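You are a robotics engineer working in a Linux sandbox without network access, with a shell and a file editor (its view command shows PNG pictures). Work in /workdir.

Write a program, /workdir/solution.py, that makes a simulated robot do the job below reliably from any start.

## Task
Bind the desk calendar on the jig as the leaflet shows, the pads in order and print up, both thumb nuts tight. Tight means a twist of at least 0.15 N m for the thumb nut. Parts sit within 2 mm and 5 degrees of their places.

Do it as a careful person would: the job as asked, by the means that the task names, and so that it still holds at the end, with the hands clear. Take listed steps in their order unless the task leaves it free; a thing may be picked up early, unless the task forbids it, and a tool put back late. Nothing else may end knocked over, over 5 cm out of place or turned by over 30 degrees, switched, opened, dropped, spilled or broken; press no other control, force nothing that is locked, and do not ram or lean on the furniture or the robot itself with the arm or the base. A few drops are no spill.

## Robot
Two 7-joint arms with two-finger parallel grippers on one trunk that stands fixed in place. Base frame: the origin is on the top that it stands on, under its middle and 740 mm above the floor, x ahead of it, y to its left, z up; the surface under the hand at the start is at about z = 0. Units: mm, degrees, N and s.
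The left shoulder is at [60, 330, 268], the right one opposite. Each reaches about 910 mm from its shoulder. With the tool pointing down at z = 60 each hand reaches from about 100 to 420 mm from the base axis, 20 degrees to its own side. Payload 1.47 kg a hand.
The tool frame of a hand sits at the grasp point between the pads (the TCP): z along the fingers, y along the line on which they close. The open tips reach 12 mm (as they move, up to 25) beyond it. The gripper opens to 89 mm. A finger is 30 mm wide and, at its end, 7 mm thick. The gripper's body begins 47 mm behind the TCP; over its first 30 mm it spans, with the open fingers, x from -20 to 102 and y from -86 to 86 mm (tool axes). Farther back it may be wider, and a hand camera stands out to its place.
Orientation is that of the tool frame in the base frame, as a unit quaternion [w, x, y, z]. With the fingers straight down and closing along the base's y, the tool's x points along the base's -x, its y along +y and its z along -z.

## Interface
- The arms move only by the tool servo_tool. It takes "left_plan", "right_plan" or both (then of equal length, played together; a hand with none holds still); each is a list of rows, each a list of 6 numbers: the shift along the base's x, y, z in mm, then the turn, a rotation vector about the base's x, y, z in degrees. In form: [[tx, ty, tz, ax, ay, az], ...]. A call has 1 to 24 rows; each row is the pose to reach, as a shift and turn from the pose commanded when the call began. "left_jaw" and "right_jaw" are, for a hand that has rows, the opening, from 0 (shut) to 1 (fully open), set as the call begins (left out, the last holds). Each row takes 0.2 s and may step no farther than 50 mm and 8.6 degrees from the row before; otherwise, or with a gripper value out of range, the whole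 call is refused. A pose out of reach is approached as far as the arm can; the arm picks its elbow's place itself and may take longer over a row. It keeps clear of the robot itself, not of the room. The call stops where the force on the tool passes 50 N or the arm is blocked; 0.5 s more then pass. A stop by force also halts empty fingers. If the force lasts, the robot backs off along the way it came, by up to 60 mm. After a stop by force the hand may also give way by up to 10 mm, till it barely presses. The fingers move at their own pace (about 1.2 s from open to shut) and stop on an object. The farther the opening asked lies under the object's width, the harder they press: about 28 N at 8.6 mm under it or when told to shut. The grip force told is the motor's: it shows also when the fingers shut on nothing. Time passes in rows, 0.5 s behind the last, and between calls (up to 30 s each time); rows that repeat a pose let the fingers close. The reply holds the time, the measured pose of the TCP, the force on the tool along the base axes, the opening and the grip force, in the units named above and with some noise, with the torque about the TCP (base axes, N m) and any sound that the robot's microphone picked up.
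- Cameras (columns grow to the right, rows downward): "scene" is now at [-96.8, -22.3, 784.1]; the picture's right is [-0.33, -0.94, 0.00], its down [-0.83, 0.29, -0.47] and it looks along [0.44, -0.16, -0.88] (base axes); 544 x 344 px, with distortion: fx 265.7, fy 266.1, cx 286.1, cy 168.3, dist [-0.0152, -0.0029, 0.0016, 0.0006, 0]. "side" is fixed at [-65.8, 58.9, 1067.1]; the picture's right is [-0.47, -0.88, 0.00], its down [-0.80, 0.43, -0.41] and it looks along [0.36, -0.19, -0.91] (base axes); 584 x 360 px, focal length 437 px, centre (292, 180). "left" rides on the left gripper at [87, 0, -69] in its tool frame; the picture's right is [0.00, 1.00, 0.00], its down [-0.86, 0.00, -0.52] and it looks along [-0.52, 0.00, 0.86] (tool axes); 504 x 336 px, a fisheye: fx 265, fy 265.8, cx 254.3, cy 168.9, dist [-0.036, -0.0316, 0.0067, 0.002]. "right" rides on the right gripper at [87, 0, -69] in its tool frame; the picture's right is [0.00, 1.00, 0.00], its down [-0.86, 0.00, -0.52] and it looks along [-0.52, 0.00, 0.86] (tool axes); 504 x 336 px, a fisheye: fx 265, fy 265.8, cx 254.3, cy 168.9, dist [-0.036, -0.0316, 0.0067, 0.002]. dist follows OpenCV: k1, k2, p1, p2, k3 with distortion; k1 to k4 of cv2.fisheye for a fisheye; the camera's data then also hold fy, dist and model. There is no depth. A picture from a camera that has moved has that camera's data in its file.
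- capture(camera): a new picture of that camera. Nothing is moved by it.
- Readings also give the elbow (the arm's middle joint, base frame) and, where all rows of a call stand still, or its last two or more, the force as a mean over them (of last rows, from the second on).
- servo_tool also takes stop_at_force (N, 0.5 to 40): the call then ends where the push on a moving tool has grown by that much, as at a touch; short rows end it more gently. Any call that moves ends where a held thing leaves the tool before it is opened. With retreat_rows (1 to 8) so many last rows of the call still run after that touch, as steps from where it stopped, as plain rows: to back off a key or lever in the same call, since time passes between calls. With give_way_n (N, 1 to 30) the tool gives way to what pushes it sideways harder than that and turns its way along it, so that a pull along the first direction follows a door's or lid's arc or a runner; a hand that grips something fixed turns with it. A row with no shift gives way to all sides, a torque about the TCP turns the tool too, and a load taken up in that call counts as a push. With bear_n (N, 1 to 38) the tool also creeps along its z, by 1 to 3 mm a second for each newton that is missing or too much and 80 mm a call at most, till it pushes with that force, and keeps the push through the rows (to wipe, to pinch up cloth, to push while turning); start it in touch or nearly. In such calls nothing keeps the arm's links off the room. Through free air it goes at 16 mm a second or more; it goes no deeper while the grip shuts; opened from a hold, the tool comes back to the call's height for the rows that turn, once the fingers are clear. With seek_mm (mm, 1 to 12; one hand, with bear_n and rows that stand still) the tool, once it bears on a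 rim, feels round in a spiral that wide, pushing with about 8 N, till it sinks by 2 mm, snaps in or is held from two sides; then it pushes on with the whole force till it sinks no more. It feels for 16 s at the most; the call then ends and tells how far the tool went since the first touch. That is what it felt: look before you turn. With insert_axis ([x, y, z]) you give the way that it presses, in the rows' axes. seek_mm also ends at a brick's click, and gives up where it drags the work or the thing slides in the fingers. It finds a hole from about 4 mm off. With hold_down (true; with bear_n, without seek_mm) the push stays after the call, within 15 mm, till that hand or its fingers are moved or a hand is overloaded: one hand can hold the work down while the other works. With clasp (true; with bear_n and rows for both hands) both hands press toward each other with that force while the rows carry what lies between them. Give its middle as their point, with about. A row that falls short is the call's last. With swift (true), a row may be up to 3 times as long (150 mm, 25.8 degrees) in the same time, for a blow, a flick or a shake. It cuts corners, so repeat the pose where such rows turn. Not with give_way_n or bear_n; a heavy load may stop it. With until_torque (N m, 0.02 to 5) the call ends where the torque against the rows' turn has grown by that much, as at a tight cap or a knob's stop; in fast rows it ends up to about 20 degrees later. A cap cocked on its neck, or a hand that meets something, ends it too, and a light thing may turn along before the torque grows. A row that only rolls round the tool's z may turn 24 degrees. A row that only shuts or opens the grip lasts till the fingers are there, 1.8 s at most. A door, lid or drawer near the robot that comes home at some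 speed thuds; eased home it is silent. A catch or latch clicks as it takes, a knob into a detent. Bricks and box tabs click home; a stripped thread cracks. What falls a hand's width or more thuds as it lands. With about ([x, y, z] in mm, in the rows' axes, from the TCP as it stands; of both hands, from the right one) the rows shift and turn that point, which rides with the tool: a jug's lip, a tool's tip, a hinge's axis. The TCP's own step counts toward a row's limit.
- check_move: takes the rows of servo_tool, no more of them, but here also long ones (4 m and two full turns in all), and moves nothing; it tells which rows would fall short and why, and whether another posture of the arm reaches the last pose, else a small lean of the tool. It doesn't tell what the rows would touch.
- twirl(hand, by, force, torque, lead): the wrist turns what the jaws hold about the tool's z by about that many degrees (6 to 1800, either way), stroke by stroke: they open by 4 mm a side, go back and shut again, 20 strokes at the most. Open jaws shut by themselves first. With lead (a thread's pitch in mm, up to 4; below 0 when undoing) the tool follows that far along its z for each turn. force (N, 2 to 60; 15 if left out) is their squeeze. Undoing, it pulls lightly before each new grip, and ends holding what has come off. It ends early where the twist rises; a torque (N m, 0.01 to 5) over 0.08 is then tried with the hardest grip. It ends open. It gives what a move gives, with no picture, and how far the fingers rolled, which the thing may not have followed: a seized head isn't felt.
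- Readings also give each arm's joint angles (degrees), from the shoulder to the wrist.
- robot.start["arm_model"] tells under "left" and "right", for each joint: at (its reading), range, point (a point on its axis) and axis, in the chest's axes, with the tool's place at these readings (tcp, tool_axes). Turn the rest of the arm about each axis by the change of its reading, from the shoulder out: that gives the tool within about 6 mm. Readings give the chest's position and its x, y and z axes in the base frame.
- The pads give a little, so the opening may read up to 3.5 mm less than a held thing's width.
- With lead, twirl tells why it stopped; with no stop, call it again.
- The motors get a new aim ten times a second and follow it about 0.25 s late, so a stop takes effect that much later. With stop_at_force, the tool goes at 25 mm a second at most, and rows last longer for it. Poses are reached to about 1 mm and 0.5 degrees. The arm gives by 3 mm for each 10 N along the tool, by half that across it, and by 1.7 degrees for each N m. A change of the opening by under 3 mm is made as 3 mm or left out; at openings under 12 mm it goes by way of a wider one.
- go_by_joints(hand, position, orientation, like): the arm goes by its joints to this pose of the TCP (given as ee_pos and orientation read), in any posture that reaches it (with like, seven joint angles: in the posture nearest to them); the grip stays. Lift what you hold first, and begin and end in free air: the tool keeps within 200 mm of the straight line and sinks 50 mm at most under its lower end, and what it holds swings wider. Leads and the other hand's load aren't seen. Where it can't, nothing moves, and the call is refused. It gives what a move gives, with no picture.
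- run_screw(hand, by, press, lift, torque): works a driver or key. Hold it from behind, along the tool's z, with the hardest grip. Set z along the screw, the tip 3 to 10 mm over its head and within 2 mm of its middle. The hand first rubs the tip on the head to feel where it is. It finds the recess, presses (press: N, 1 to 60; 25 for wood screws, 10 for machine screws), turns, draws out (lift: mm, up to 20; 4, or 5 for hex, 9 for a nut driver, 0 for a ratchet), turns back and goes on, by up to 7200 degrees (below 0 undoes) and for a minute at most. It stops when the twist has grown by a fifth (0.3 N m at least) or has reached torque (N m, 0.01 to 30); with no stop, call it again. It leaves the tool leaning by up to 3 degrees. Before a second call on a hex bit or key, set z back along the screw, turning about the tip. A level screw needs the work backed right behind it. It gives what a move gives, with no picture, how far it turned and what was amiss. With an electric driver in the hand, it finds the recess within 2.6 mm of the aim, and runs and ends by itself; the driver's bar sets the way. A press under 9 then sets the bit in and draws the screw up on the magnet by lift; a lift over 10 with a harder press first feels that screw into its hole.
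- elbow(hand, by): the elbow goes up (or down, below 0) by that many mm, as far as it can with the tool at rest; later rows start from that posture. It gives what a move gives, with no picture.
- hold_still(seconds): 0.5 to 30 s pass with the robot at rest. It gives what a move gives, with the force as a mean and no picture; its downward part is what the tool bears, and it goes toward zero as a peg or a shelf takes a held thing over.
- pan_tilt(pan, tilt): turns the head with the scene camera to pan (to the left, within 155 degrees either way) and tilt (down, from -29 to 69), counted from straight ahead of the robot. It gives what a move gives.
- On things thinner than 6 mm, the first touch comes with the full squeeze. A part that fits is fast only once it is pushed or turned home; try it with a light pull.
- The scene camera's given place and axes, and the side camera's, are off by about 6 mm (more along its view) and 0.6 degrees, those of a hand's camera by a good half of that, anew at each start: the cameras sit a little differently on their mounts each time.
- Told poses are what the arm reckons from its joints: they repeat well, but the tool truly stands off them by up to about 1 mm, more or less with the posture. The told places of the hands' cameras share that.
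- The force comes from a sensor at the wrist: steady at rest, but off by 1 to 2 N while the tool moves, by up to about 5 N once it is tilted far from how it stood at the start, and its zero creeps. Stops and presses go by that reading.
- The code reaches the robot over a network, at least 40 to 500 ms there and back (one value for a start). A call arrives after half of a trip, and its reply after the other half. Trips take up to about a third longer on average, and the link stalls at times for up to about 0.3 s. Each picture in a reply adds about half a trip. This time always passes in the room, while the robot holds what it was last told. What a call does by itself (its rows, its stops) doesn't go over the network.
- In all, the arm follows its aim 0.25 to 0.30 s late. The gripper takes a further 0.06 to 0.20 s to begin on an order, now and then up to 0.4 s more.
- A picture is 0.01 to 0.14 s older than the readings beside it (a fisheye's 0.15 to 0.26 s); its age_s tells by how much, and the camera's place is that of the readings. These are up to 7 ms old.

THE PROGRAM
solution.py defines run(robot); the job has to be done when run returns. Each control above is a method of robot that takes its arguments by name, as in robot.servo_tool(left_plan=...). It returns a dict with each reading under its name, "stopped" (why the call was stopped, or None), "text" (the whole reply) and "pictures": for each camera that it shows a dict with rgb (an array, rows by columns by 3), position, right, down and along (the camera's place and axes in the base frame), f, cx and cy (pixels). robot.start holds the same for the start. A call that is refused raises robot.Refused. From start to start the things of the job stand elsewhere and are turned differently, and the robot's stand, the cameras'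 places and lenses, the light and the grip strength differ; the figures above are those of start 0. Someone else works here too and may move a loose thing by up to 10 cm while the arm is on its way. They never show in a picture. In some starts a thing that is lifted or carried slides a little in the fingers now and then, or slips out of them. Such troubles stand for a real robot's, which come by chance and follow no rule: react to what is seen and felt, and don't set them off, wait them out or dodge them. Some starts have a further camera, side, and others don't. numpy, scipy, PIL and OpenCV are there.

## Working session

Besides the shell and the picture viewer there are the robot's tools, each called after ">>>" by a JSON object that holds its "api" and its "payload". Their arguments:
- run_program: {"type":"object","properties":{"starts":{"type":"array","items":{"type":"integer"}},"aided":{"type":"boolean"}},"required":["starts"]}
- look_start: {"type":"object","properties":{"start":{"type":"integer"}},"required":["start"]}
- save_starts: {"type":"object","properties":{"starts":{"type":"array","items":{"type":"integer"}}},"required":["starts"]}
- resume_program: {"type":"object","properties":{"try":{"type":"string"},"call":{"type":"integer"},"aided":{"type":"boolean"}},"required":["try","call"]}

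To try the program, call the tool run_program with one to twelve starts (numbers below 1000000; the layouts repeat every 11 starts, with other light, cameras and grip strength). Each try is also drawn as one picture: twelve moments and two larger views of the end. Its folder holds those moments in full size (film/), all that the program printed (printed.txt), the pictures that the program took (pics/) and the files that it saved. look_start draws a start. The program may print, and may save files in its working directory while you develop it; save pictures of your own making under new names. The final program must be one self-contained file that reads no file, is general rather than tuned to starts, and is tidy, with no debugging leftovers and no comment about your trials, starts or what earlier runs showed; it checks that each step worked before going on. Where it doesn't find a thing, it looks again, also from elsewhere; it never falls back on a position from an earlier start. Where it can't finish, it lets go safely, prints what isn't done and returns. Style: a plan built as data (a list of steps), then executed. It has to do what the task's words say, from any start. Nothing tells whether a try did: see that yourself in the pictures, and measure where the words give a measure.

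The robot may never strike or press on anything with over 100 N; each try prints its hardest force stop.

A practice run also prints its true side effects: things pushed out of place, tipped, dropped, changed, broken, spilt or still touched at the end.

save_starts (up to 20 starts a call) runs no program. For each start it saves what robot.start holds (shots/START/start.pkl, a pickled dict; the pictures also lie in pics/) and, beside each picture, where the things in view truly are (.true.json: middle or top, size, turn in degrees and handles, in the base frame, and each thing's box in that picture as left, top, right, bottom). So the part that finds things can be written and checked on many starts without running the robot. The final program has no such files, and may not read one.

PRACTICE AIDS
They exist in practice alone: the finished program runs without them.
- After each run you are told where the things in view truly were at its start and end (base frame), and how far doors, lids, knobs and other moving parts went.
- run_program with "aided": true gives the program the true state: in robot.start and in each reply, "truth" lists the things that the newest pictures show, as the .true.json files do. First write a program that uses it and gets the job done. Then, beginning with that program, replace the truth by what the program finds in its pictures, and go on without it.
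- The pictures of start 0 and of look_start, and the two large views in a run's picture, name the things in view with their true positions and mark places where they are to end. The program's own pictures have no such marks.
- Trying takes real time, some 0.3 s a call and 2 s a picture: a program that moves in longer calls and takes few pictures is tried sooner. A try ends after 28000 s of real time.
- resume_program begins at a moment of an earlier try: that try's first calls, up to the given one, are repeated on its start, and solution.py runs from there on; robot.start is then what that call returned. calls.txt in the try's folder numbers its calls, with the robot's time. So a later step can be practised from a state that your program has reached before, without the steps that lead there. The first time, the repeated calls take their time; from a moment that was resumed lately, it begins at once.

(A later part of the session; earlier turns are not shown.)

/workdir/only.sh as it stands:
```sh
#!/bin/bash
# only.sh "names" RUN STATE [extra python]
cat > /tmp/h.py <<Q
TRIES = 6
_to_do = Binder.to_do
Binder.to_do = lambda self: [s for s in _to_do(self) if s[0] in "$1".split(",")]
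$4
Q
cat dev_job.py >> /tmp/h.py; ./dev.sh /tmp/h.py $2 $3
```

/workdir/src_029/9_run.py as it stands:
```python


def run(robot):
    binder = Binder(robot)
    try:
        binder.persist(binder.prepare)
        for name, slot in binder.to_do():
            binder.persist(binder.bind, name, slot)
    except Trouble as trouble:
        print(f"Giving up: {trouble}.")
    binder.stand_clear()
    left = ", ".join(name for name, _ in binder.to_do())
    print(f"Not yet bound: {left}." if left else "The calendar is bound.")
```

```bash
cd /workdir && cat src/7b_look.py
```

```text
# ---------------------------------------------------------------- looking round

class Lookout:
    """Finds the jig and the parts, and keeps the desk's record of them."""

    def __init__(self, desk):
        self.desk = desk
        self.leads = []     # where parts were last known to be
        self.doubts = []    # where brass was seen that could not be made out
        self.viewpoints = []

    def view_of(self, picture, mount=(0.0,) * 6):
        balls = [hand.arm.balls(hand.posture, hand.opening) for hand in self.desk.hands]
        centres = np.vstack([MAST_BALLS[:, :3]] + [centres[0] for centres, _ in balls])
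        radii = np.concatenate([MAST_BALLS[:, 3]] + [radii for _, radii in balls])
        return View(picture, (centres, radii), self.desk.leaflet, mount)

    def look(self, hand):
        return self.view_of(hand.photograph(), hand.mount)

    def overviews(self):
        """Pictures of the whole desk: those of the start, then new ones with the head turned."""
        robot = self.desk.robot
        yield from (robot.start["pictures"][name] for name in ("scene", "side") if name in robot.start["pictures"])
        for pan, tilt in ((-15, 58), (10, 62), (-35, 55), (0, 48)):
            robot.pan_tilt(pan=pan, tilt=tilt)
            yield robot.capture(camera="scene")["pictures"]["scene"]

    def find_jig(self):
        desk = self.desk
        for picture in self.overviews():
            view = self.view_of(picture)
            seen = find_flat(view, "jig", 0, (300, 0, 450), 4.0)
            leaflet = None if seen is None else find_leaflet(view, seen.pose)
            if leaflet is not None:
                desk.jig, desk.leaflet = on_desk(seen.pose), leaflet
                return
        raise Trouble("the jig and its leaflet were not found")

    def calibrate(self, hand):
        """Looks at the jig from four sides and two heights, and so learns how the camera sits."""
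        desk, sightings = self.desk, []
        desk.make_room(hand)
        x, y = desk.jig[:2, 3]
        bearing = np.degrees(np.arctan2(y - hand.arm.shoulder[1], x - hand.arm.shoulder[0]))
        stops = []
        for roll in (50, 135, 225, 310):
            low = level(x, y, 85, bearing + roll) @ DOWN
            ways = [desk.reach(hand, [low @ shift(0, aside, -110), low], FULL_OPENING, desk.low_boxes(), beat=0.3)
                    for aside in (70, -70)]
            posture = max(ways, key=lambda way: way[0])[1]
            stops += [] if posture is None else [(posture, low)]
        for posture, low in sorted(stops, key=lambda stop: stop[0][6], reverse=bool(hand.posture[6] > 0)):
            desk.travel(hand, posture)
            views = [self.look(hand)]
            hand.move(low)
            for view in views + [self.look(hand)]:
                seen = find_flat(view, "jig", 0, (x, y, 45))
                sightings += [] if seen is None else [(view, seen.pose)]
        if len(sightings) < 4:
            raise Trouble(f"the {hand.side} camera does not show the jig")
        hand.mount, hand.jig = calibration(sightings)
        if np.abs(hand.mount[3:]).max() > 3:
            raise Trouble(f"the views of the jig by the {hand.side} camera make no sense")
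        desk.leaflet = shift(*(hand.jig - desk.jig)[:3, 3]) @ desk.leaflet
        desk.jig = hand.jig
        for view, _ in sightings:
            view.camera = view.told @ small_motion(hand.mount)
        return [view for view, _ in sightings]

    def look_at(self, place, closer=False):
        """A view of this place by the nearest free hand that gets there, if it can from a new
        viewpoint; or None."""
        desk = self.desk
        stands = ((140, 0), (140, 70), (190, 100)) if closer else ((220, 0), (170, 60))
        for hand in sorted(desk.hands, key=lambda hand: (hand.part is not None, apart(hand.pose, shift(*place)))):
            idle, options = desk.parks(desk.other(hand))[0], []
            for yaw, (height, back) in itertools.product(range(0, 360, 45), stands):
                pose = level(*place[:2], height + place[2], yaw) @ shift(-back) @ DOWN
                ease, posture = desk.reach(hand, [pose], FULL_OPENING, desk.low_boxes(), idle, 0.4)
                if posture is not None:
                    stale = sum(np.exp(-(np.linalg.norm(carry(pose, CAMERA_IN_TOOL) - eye) / 100) ** 2)
                                for eye in self.viewpoints)
                    options.append((ease - back / 400 - np.abs(posture - hand.posture).max() / 1000 - stale, posture))
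            for _, posture in sorted(options, key=lambda option: -option[0])[:2]:
                try:
                    desk.make_room(hand, idle)
                    desk.travel(hand, posture)
                except Trouble:
                    continue
                if hand.part is None and hand.opening < 70:
                    hand.jaws(FULL_OPENING)
                self.viewpoints.append(carry(hand.pose, CAMERA_IN_TOOL))
                return self.look(hand)
        return None

    def screened(self, view, names):
        """The view, with all as screens that may hide loose brass or the sheets with these names."""
        desk = self.desk
        parts = [part for part in desk.parts if part.step or part.name in SHEETS and part.name not in names]
        screens = [*desk.fixtures(), *(screen for part in parts for screen in part.boxes())]
        return without(view, desk.bound_brass(), screens)

    def sight(self, view, names):
        """Sightings of loose brass, and of the sheets with these names."""
        desk, view = self.desk, self.screened(view, names)
        sightings, doubts = find_brass(view, desk.lifted.intersection(desk.missing()))
        self.doubts += [place for place in doubts if self.on_top(place)]
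        for name in names:
            if name in SHEETS and (view.likeness(name) * view.free > 0.5).sum() > 500:
                known = [part.pose[:3, 3] for part in desk.loose(name)]
                region = (*known[0][:2], 130) if known else (*view.on_level([view.centre - (0, 40)], 0)[0, :2], 280)
                heights = [known[0][2] if known else 0 if name == "header bar" else 10]
                heights += [desk.stack(), POST_TOP] if self.lost_at_jig() else []
                tries = (find_flat(view, name, z, region, 3.0, name in desk.lifted) for z in heights)
                sightings.append(next(filter(None, tries), None))
        return [seen for seen in sightings if seen and self.on_top(seen.pose[:3, 3])]

    def note(self, view, names):
        """Records what the view shows of brass and of the parts with these names, and returns those parts."""
        desk, noted, sightings = self.desk, [], self.sight(view, names)
        for seen in sightings:
            kin = [part for part in desk.loose(seen.name)
                   if all(other is seen or apart(other.pose, part.pose) > 12 for other in sightings)]
            part = min(kin, key=lambda part: apart(part.pose, seen.pose), default=None)
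            if seen.name in desk.missing() and (part is None or apart(part.pose, seen.pose) > 12):
                part = Part(seen.name, seen.pose, seen.grain)
                desk.parts.append(part)
            if part is not None:
                if seen.grain < part.grain + 0.1 or apart(part.pose, seen.pose) > 12:
                    part.update(seen)
                if part.name in SHEETS.keys() - desk.lifted and abs(part.pose[2, 3] - RAIL_HEIGHT) < 6:
                    desk.racks[part.name] = rack_boxes(part.pose)
                if part.name in PRINTED & desk.lifted and blank(view, seen) is not None:
                    part.print_down = blank(view, seen)
                noted.append(part)
        return noted

    def on_top(self, place):
        """Whether this point lies over the desk, and not behind the leaflet."""
        x, y, _ = carry(inverse(self.desk.jig), place)
        behind, aside, _ = carry(inverse(self.desk.leaflet), place)
        return (place[0] > DESK_BEGINS and x < 400 and -500 < y < 640
                and (behind < 15 or abs(aside) > LEAFLET_WIDTH / 2))

    def lost_at_jig(self):
        return any(apart(shift(*lead), self.desk.jig) < 130 for lead in self.leads)

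    def hints(self, visited):
        """The places that call for a look, the likeliest first, each with how often it has had one."""
        desk = self.desk
        brass = [part.pose for part in desk.parts if part.name in BRASS]
        sheets = [sheet for part in desk.loose(*SHEETS) for sheet in part.boxes()]
        doubts = [place for place in self.doubts if set(desk.missing()) & set(BRASS)
                  and all(apart(shift(*place), pose) > 20 for pose in brass)]
        plain = [place for place in doubts if not sheets or gap_to_boxes(place[None, None], 0, sheets) > 30]
        rounds = [(self.leads, 1), (plain, 1), (self.leads, 3), (doubts, 2 * bool(self.leads or len(visited) > 14))]
        for places, most in rounds:
            for place in places:
                visits = sum(np.hypot(*(place - spot)[:2]) < 45 for spot in visited)
                if visits < most:
                    yield place, visits

    def search(self, views=()):
        """Looks over the desk till all parts are on record: where there are hints first, then
        wherever most is still unseen."""
        desk, views, visited = self.desk, list(views), []
        cells = [(x, y, 0.0) for x in range(110, 700, 50) for y in range(-650, 500, 50)]
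        cells = np.array([cell for cell in cells if self.on_top(cell)])
        closeness = np.exp(-(np.linalg.norm(cells[:, None] - cells, axis=2) / 120) ** 2)
        worth = np.exp(-np.linalg.norm(cells - [*self.leads, desk.jig[:3, 3]][0], axis=1) / (150 if self.leads else 300))
        for _ in range(45):
            for view in views:
                self.note(view, desk.missing())
                worth *= [0.15 if view.grain(cell) < 1.3 and view.shows(ring(30, 0, *cell[:2])).mean() > 0.9 else 1
                          for cell in cells]
            if not desk.missing():
                self.leads, self.doubts, self.viewpoints = [], [], []
                return
            spot, visits = next(self.hints(visited), (cells[(closeness @ worth * worth ** 0.3).argmax()], 0))
            visited.append(spot)
            worth *= 1 - 0.8 * np.exp(-(np.linalg.norm((cells - spot)[:, :2], axis=1) / 80) ** 2)
            view = self.look_at(spot * (1, 1, 0), closer=visits > 0)
            views = [] if view is None else [view]
        raise Trouble("not found: " + ", ".join(desk.missing()))

    def locate(self, hand, part, leeway):
        """Looks at a loose part from close by; it has to be within leeway of where it was. Where it
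        is hidden from the camera, the record stands."""
        before, view = part.pose, self.look(hand)
        part.grain = np.inf
        if toppled(part) or part not in self.note(view, [part.name]):
            view = self.screened(view, [part.name])
            seen = fit(view, part.name, part.pose, resting_freedom(part.name, part.pose), 4.0)
            if seen.shown < 0.4:
                return
            holes_in_sight = part.name in SHEETS and facing(view, seen.pose) > 0.4
            if seen.support < 0.6 or holes_in_sight and seen.openings < 0.5:
                self.lose(part)
                raise Trouble(f"the {part.name} is no longer where it was")
            part.update(seen)
        if np.abs(difference(before, part.pose)).max() > leeway:
            raise Trouble(f"the {part.name} does not lie as it was last seen")

    def lose(self, part):
        self.desk.parts.remove(part)
        self.leads.insert(0, part.pose[:3, 3] * (1, 1, 0))

    def check_posts(self, views):
        """Sees that the posts still stand in their pockets, as long as no sheet holds them there."""
        desk = self.desk
        sheets = [screen for part in desk.loose(*SHEETS) for screen in part.boxes()]
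        posts = [part for part in desk.parts if part.step and desk.stack() == JIG_SIZE[2]]
        fallen = [post for post in posts
                  if any(lacks_brass(without(view, [], sheets), post.name, post.pose) for view in views)]
        for post in fallen:
            self.lose(post)
        if fallen:
            raise Trouble("a post has been knocked out of its pocket")

    def inspect(self, hand):
        """Sees how the held part sits between the fingers."""
        name, view = hand.part.name, self.look(hand)
        freedom = np.array(HELD_FREEDOM[name if name in BRASS else "sheet"])
        for wide in (1, 3):
            seen = fit(view, name, hand.pose @ inverse(hand.grip), wide * freedom, 4.0 * wide)
            hand.sure = seen.support > (0.6 if wide == 1 else 0.75)
            if hand.sure:
                hand.grip = inverse(seen.pose) @ hand.pose
                return

    def in_seat(self, view, name, seat):
        """Whether the view shows this part at this pose. What is under a sheet has the same outline,
        so its colour has to reach into all corners."""
        seen = fit(view, name, seat, (2, 2, 2, 2, 2, 2), 3.0)
        if seen.support < 0.65 or seen.shown < 0.3 or np.any(np.abs(difference(seat, seen.pose)) > (4, 4, 3, 4, 4, 5)):
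            return False
        if name in BRASS:
            return not lacks_brass(view, name, seen.pose)
        under = ["jig", *(part.name for part in self.desk.parts if part.step and part.name in SHEETS)][-1]
        view = without(view, self.desk.bound_brass())
        corners = [coloured_as(view, seen, (name, under), x * np.array((0.55, 0.85)), y * np.array((0.6, 0.95)))
                   for x in (-1, 1) for y in (-1, 1)]
        return under not in corners and corners.count(name) >= 2


def on_desk(pose):
    return level(pose[0, 3], pose[1, 3], 0, yaw_of(pose))


def calibration(sightings):
    """The camera's mount and the jig's pose that agree best with these views of the jig."""
    views, poses = zip(*sightings)
    values = np.r_[np.zeros(6), poses[0][:2, 3], yaw_of(poses[0])]
    for reach in (2.0, 1.5):
        edges = [fit(view, "jig", pose, (3, 3, 3, 0.5, 0.5, 1), reach) for view, pose in zip(views, poses)]

        def misses(values):
            jig = level(*values[6:8], 0, values[8])
            return np.concatenate([
                ((view.project(carry(jig, seen.points), view.told @ small_motion(values[:6])) - seen.pixels)
                 * seen.outward).sum(axis=1) for view, seen in zip(views, edges)] + [values[:6] / (10, 10, 10, 1, 1, 1)])

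        values = least_squares(misses, least_squares(misses, values).x, loss="cauchy", f_scale=0.5).x
        jig = level(*values[6:8], 0, values[8])
        poses = [view.camera @ inverse(view.told @ small_motion(values[:6])) @ jig for view in views]
    if np.median(np.abs(misses(values))) > 1.5:
        raise Trouble("the views of the jig do not agree")
    return values[:6], jig
```

```bash
cd /workdir && cat src/8_job.py src/9_run.py; cat dev_job.py dev_stress.py; ./only.sh "binding post,back board" 032_start133 5
```

```text
# ---------------------------------------------------------------- the job

class Binder:
    """Carries out the steps of the plan."""

    def __init__(self, robot):
        self.desk = Desk(robot)
        self.eyes = Lookout(self.desk)
        self.mishaps = []   # hands, each with a tool pose at which it failed to take a part

    def to_do(self):
        """The steps of the plan whose part is not in its place yet."""
        done = [part.step for part in self.desk.parts]
        return [step for step in PLAN if step not in done]

    def persist(self, action):
        """Tries an action till it has worked."""
        for attempt in range(TRIES):
            try:
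                if attempt:
                    self.recover()
                return action()
            except Trouble as trouble:
                print(f"Setback: {trouble}.")
        raise Trouble(f"a step failed {TRIES} times")

    def recover(self):
        """Raises the hands after a trouble; what they still hold stays in them."""
        for hand in self.desk.hands:
            if hand.slipped:
                part, hand.part = hand.part, None
                part.pose = hand.pose @ inverse(hand.grip)
                self.eyes.lose(part)
            if hand.pose[2, 3] < TRAVEL_HEIGHT - 20:
                hand.slide(above(hand.pose), 9.0)

    def prepare(self):
        if self.desk.jig is None:
            self.eyes.find_jig()
        self.eyes.search([view for hand in self.desk.hands if hand.jig is None for view in self.eyes.calibrate(hand)])

    def advance(self):
        """Carries out the first step of the plan that is still open."""
        name, slot = self.to_do()[0]
        desk, seats = self.desk, seats_of(name, slot, self.desk.stack())
        if desk.missing() and self.eyes.lost_at_jig() and self.review(name, seats[0]):
            if name == "thumb nut":
                self.finish(*self.return_to(seats), name)
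        else:
            hand, seat = self.deliver(name, seats)
            {"binding post": self.set_post, "thumb nut": self.start_nut}.get(name, self.thread)(hand, seat)
            self.eyes.lose(self.let_go(hand, seat))
            self.finish(hand, seat, name)
        desk.parts.append(Part(name, desk.jig @ seats[0], step=(name, slot)))

    def finish(self, hand, seat, name):
        """Tightens the part if it is a nut, draws the hand back and sees that the part is in its seat."""
        if name == "thumb nut":
            self.tighten(hand, seat)
        hand.move(shift(z=45) @ hand.pose, 9.0)
        view = self.eyes.look(hand)
        if not self.eyes.in_seat(view, name, hand.jig @ seat):
            raise Trouble(f"the {name} is not seen in its place")
        self.eyes.check_posts([view])

    def review(self, name, seat):
        """Looks at the jig after a part was lost there, and tells whether the part of this name is in
        its seat after all, or for a nut, on its post."""
        desk, eyes = self.desk, self.eyes
        views = list(filter(None, (eyes.look_at(desk.jig[:3, 3], closer) for closer in (False, True))))
        places = [shift(z=z) @ desk.jig @ seat for z in ((0, 5) if name == "thumb nut" else (0,))]
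        places = [place for place in places if name in SHEETS or not any(lacks_brass(view, name, place) for view in views)]
        seated = name in desk.missing() and any(eyes.in_seat(view, name, place) for view in views for place in places)
        if not seated:
            eyes.search(views)
        eyes.check_posts(views)
        return seated

    def return_to(self, seats):
        """Brings an open hand to over a nut that is on its post, and returns that hand and the seat."""
        desk = self.desk
        nut, grip = Part("thumb nut", desk.jig @ seats[0]), grip_at("thumb nut", 0, 3.5, 0, 0)
        choice = choose(desk, nut, seats, [(0.0, turn(z=yaw) @ grip) for yaw in range(0, 360, 30)], [])
        if choice is None:
            raise Trouble("no hand can get at the nut")
        _, posture, seat = best_seat(desk, choice.hand, nut, grip, seats, choice.idle)
        desk.make_room(choice.hand, choice.idle)
        desk.travel(choice.hand, posture)
        return choice.hand, seat

    def deliver(self, name, seats):
        """Brings a part of this name to above a seat, and returns the hand and that seat. A part
        that cannot go on as it is held, or was only in the way, is set down."""
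        for _ in range(7):
            hand = next((hand for hand in self.desk.hands if hand.part), None) or self.fetch(name, seats)
            seat = self.bring(hand, seats) if hand.part.name == name and serves(hand) else None
            if seat is not None:
                return hand, seat
            self.set_aside(hand)
        raise Trouble(f"no grip on the {name} serves")

    def fetch(self, name, seats):
        """Picks up what is in the way at the jig, or else the nearest part of this name, and returns
        the hand that holds it. Where it lies awkwardly, any grip will do that gets it to a better
        place, or it is dragged out first."""
        desk = self.desk
        for _ in range(4):
            self.eyes.search()
            nearest = sorted(desk.loose(name), key=lambda part: (toppled(part), apart(part.pose, desk.jig @ seats[0])))
            for part in desk.in_the_way()[:1] or nearest:
                choice = choose(desk, part, seats, grips_of(part, True), self.mishaps) if part.name == name else None
                if choice is None or choice.merit < (0.5 if name == "thumb nut" else 0.0):
                    relay = choose(desk, part, spare_seats(desk, part), grips_of(part, False), self.mishaps)
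                    choice = relay if relay and (choice is None or relay.merit > choice.merit + 0.1) else choice
                if choice is not None:
                    self.take(part, choice)
                    return choice.hand
            self.drag(part)
        raise Trouble(f"no hand can take the {part.name}")

    def drag(self, part):
        """Presses shut fingers on the part and draws it toward a freer place."""
        choice, way = choose_drag(self.desk, part, self.mishaps)
        if choice is None:
            self.eyes.lose(part)
            raise Trouble(f"no hand can get at the {part.name}")
        hand = choice.hand
        self.approach(part, choice)
        self.eyes.lose(part)
        hand.move(shift(z=25) @ part.pose @ choice.grip, 20.0, 0.0)
        if hand.lower(40):
            hand.play([(*way * row / 12, 0, 0, 0) for row in range(1, 13)], bear_n=4)
        hand.rise(TRAVEL_HEIGHT, 12.0)

    def approach(self, part, choice):
        """Goes to above the part and looks at it again. This way to it counts as a mishap till it has worked."""
        self.mishaps.append((choice.hand, part.pose @ choice.grip))
        self.desk.make_room(choice.hand, choice.idle)
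        self.desk.travel(choice.hand, choice.posture)
        self.eyes.locate(choice.hand, part, 20.0)

    def take(self, part, choice):
        """Looks at the part twice on the way down to it, grips it and lifts it a little."""
        desk, hand, name = self.desk, choice.hand, part.name
        self.approach(part, choice)
        hand.move(shift(z=35) @ part.pose @ choice.grip, 20.0, clear_opening(name))
        self.eyes.locate(hand, part, 10.0)
        tool = part.pose @ choice.grip
        hand.settle(shift(z=25) @ tool)
        if hand.slide(tool, 4.0, stop_at_force=6.0) and hand.pose[2, 3] > tool[2, 3] + 2.5:
            raise Trouble(f"the fingers met something on their way to the {name}")
        hand.jaws(max(0.0, width_in(name, choice.grip) - 9))
        if not width_in(name, choice.grip) - 4.5 < hand.opening < width_of(name) + 3:
            hand.jaws(clear_opening(name))
            raise Trouble(f"the fingers did not close on the {name}")
        self.mishaps.pop()
        desk.lifted.add(name)
        hand.part, hand.grip, hand.sure = part, inverse(part.pose) @ hand.pose, False
        hand.move(shift(z=25) @ hand.pose, 6.0)
        self.eyes.inspect(hand)

    def bring(self, hand, seats):
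        """Carries the held part to above the seat that suits best, and returns that seat, or None
        if it can get to none."""
        _, posture, seat = best_seat(self.desk, hand, hand.part, hand.grip, seats)
        if posture is not None:
            self.desk.haul(hand, posture, poses_at(hand, hand.part.name, hand.grip, seat))
        return seat

    def hover(self, hand, pose):
        """Holds the part at this pose in the jig's frame, and sees that it still sits well in the fingers."""
        hand.move(hand.jig @ pose @ hand.grip, 20.0)
        self.eyes.inspect(hand)
        if not serves(hand):
            raise Trouble(f"the {hand.part.name} has shifted in the fingers")

    def let_go(self, hand, seat):
        """Opens the fingers, and returns the part that they held."""
        part, hand.part = hand.part, None
        part.pose = hand.jig @ seat
        hand.jaws(clear_opening(part.name))
        return part

    def set_aside(self, hand):
        """Sets the held part down on a free place of the desk."""
        seat = self.bring(hand, spare_seats(self.desk, hand.part))
        if seat is None:
            raise Trouble(f"there is no place to set the {hand.part.name} down")
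        for pose in poses_at(hand, hand.part.name, hand.grip, seat):
            hand.move(pose, 20.0)
        hand.lower(18)
        part = self.let_go(hand, seat)
        if tilt_of(seat) > SQUARE or overturning(part.name, hand.grip) or not hand.sure:
            self.eyes.lose(part)
        hand.move(shift(z=45) @ hand.pose, 9.0)

    def set_post(self, hand, seat):
        """Stands the post on the jig beside its pocket, to feel the top and to see both at one
        level, then lowers it into the pocket."""
        name = hand.part.name
        beside = shift(0, -20 * np.sign(seat[1, 3]), POCKET_DEPTH) @ seat
        self.hover(hand, shift(z=10) @ beside)
        hand.move(hand.jig @ shift(z=6) @ beside @ hand.grip)
        if not hand.lower(14):
            raise Trouble("the post does not meet the jig")
        top, view = hand.pose[2, 3], self.eyes.look(hand)
        post = hand.pose @ inverse(hand.grip)
        jig = fit(without(view, [(name, post)]), "jig", hand.jig, (2, 2, 1, 0.3, 0.3, 0.5), 2.0).pose
        post[2, 3] = jig[2, 3] + JIG_SIZE[2]
        hand.grip = inverse(fit(view, name, post, (2, 2, 0, 1, 1, 5), 2.0).pose) @ hand.pose
        hand.move(shift(z=3) @ hand.pose)
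        if not hand.ease_down(jig @ shift(z=-3) @ seat @ hand.grip, top - POCKET_DEPTH + 1.5, 3.0):
            raise Trouble("the post does not go into its pocket")

    def thread(self, hand, seat):
        """Lowers a sheet over both posts, till the fingertips are just above the stack."""
        over = at_height(seat, POST_TOP)
        self.hover(hand, shift(z=12) @ over)
        hand.move(hand.jig @ shift(z=5) @ over @ hand.grip)
        goal = hand.jig @ shift(z=3) @ seat @ hand.grip
        if not hand.ease_down(goal, goal[2, 3] + 2.5, 7.0):
            raise Trouble(f"the {hand.part.name} does not go down the posts")

    def start_nut(self, hand, seat):
        """Sets the nut on its post and starts it on the thread under a light push."""
        over = at_height(seat, POST_TOP)
        self.hover(hand, shift(z=10) @ over)
        hand.settle(hand.jig @ shift(z=4) @ over @ hand.grip)
        if not hand.lower(14, 1.0, 4.0):
            raise Trouble("the nut does not meet its post")
        for _ in range(3):
            hand.play([(0, 0, 0, 0, 0, -8 * row) for row in range(1, 9)], bear_n=5)

    def tighten(self, hand, seat):
        """Spins the nut down till its twist is felt. The tool wanders as it rolls, so it is set
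        back on the post's axis, with the fingertips clear of the bar, before every two turns."""
        name = "thumb nut"
        x, y, z = (hand.jig @ seat)[:3, 3]
        for _ in range(10):
            hand.jaws(clear_opening(name))
            hand.settle(level(x, y, z + 5.5 + tip_depth(width_of(name)), yaw_of(hand.pose)) @ DOWN)
            if hand.twirl() > 1.2 * TIGHT:
                return
        raise Trouble("the nut does not get tight")

    def stand_clear(self):
        """Sets down what is still held, and parks the arms."""
        actions = [(self.set_aside, hand) for hand in self.desk.hands if hand.part and not hand.slipped]
        actions += [(self.desk.park, hand) for hand in self.desk.hands if self.desk.jig is not None]
        for action, hand in actions:
            try:
                action(hand)
            except Trouble as trouble:
                print(f"While clearing away: {trouble}.")


def run(robot):
    binder = Binder(robot)
    try:
        binder.persist(binder.prepare)
        for _ in range(2 * len(PLAN)):
            if binder.to_do():
                binder.persist(binder.advance)
    except Trouble as trouble:
        print(f"Giving up: {trouble}.")
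    binder.stand_clear()
    left = ", ".join(name for name, _ in binder.to_do())
    print(f"Not yet bound: {left}." if left else "The calendar is bound.")
_run = run
def run(robot):
    global Binder
    B = Binder
    def make(r):
        b = B(r)
        if STATE: restore(b, STATE); b.prepare = lambda: None
        return b
    Binder = make
    try: _run(Counting(robot))
    except Exception:
        traceback.print_exc(limit=-3)
    print("calls", CALLS[0], "views", len(VIEWS), "time", DESK[0].hands[0].reading["time"], "cpu", round(time.process_time()))
    dump()
TRIES = 6
RNG, DROPPED, LAST = [None], set(), [None]
_trace = Hand.trace
def trace(self, poses):
    d = DESK[0]
    if RNG[0] is None: RNG[0] = np.random.default_rng(int(abs(d.jig[0, 3] * 1e4)) % 100000 + SALT)
    key = (self.part.name, sum(p.step is not None for p in d.parts))
    if key not in DROPPED and apart(poses[-1], d.jig) < 90:
        DROPPED.add(key)
        if RNG[0].random() < CHANCE.get(self.part.name, CHANCE[None]):
            k = max(1, len(poses) - int(RNG[0].choice(BACK)))
            _trace(self, poses[:k]); part = self.part; p = self.pose @ inverse(self.grip)
            print("DROP", part.name, "at", fmt(inverse(d.jig) @ p), "call", CALLS[0]); log("DROP", part.name, fmt(p)); LAST[0] = part.name
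            self.play(np.zeros((4, 6)), width_of(part.name) + 5)
            self.play(np.zeros((6, 6)), max(0, width_of(part.name) - 12))
            return _trace(self, poses[k - 1:])
    return _trace(self, poses)
Hand.trace = trace
_look = Lookout.look
def look(self, hand):
    v = _look(self, hand)
    if LAST[0] and TRUTH[0] and self.desk.missing():
        T = TRUTH[0] if isinstance(TRUTH[0], list) else TRUTH[0].get("things", [])
        for t in T:
            if t["name"].endswith(LAST[0]): log("    TRUTH", t["name"], t.get("centre"), "yaw", t.get("yaw"), "tilt", t.get("tilt"))
    return v
Lookout.look = look
_search = Lookout.search
def search(self, views=()):
    try: return _search(self, views)
    except Trouble as t:
        if "not found" in str(t): raise RuntimeError(str(t))
        raise
Lookout.search = searchruns/032_start133 ('bind', 'back board', None) call 136
```

>>> {"api": "resume_program", "payload": {"try": "032_start133", "call": 136, "aided": true}}

```text
start 133: the program ran to its end; ended at 497 s after 139 calls; force stops 0; side effects: none; picture: runs/035_start133/film.png
truly, at the start (base frame, mm): back board middle [329.0, -464.0, 19.0], turned -104.0 degrees; orange pad middle [241.0, 255.0, 20.0], turned -99.0 degrees; yellow pad middle [419.0, -486.0, 20.0], turned -104.0 degrees; pink pad middle [425.0, 225.0, 20.0], turned -99.0 degrees; blue pad middle [238.0, -442.0, 20.0], turned -104.0 degrees; green cover middle [333.0, 240.0, 19.0], turned -99.0 degrees; walnut header bar middle [354.0, -1.0, 5.0], turned -113.0 degrees; binding post middle [346.0, -188.0, 25.0], turned 123.0 degrees; binding post middle [199.0, -21.0, 25.0], turned 57.0 degrees; thumb nut middle [149.0, -281.0, 7.0], turned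 55.0 degrees; thumb nut middle [401.0, -283.0, 7.0], turned -42.0 degrees; leaflet middle [573.0, -106.0, 133.0], turned -88.0 degrees; pad board middle [329.0, -464.0, 9.0], turned -104.0 degrees; scented candle middle [603.0, 160.0, 600.0], turned -93.0 degrees; pocket notebook middle [597.0, -580.0, 6.0], turned -86.0 degrees; scented candle middle [610.0, 267.0, 600.0], turned -80.0 degrees
truly, at the end (base frame, mm): back board middle [230.0, 40.0, 2.0], turned 2.0 degrees; orange pad middle [241.0, 255.0, 20.0], turned -99.0 degrees; yellow pad middle [419.0, -486.0, 20.0], turned -104.0 degrees; pink pad middle [425.0, 225.0, 20.0], turned -99.0 degrees; blue pad middle [238.0, -442.0, 20.0], turned -104.0 degrees; green cover middle [333.0, 240.0, 19.0], turned -99.0 degrees; walnut header bar middle [354.0, -1.0, 5.0], turned -113.0 degrees; binding post middle [319.0, -116.0, 5.0], turned -10.0 degrees; binding post middle [419.0, -232.0, 5.0], turned -65.0 degrees; thumb nut middle [149.0, -281.0, 7.0], turned 55.0 degrees; thumb nut middle [401.0, -283.0, 7.0], turned -42.0 degrees; pad board middle [329.0, -464.0, 9.0], turned -104.0 degrees; pad board middle [333.0, 240.0, 9.0], turned -99.0 degrees; leaflet middle [573.0, -106.0, 133.0], turned -88.0 degrees; pocket notebook middle [597.0, -580.0, 6.0], turned -86.0 degrees; scented candle middle [603.0, 160.0, 600.0], turned -93.0 degrees
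Setback: a post has been knocked out of its pocket.
Setback: the binding post is no longer where it was.
Setback: the binding post is no longer where it was.
Setback: the binding post slipped out of the fingers.
Setback: the binding post slipped out of the fingers.
Setback: the binding post slipped out of the fingers.
Giving up: a step failed 6 times.
While clearing away: the binding post slipped out of the fingers.
Not yet bound: binding post, binding post, back board.
calls 275 views 30 time 497.2 cpu 57
```

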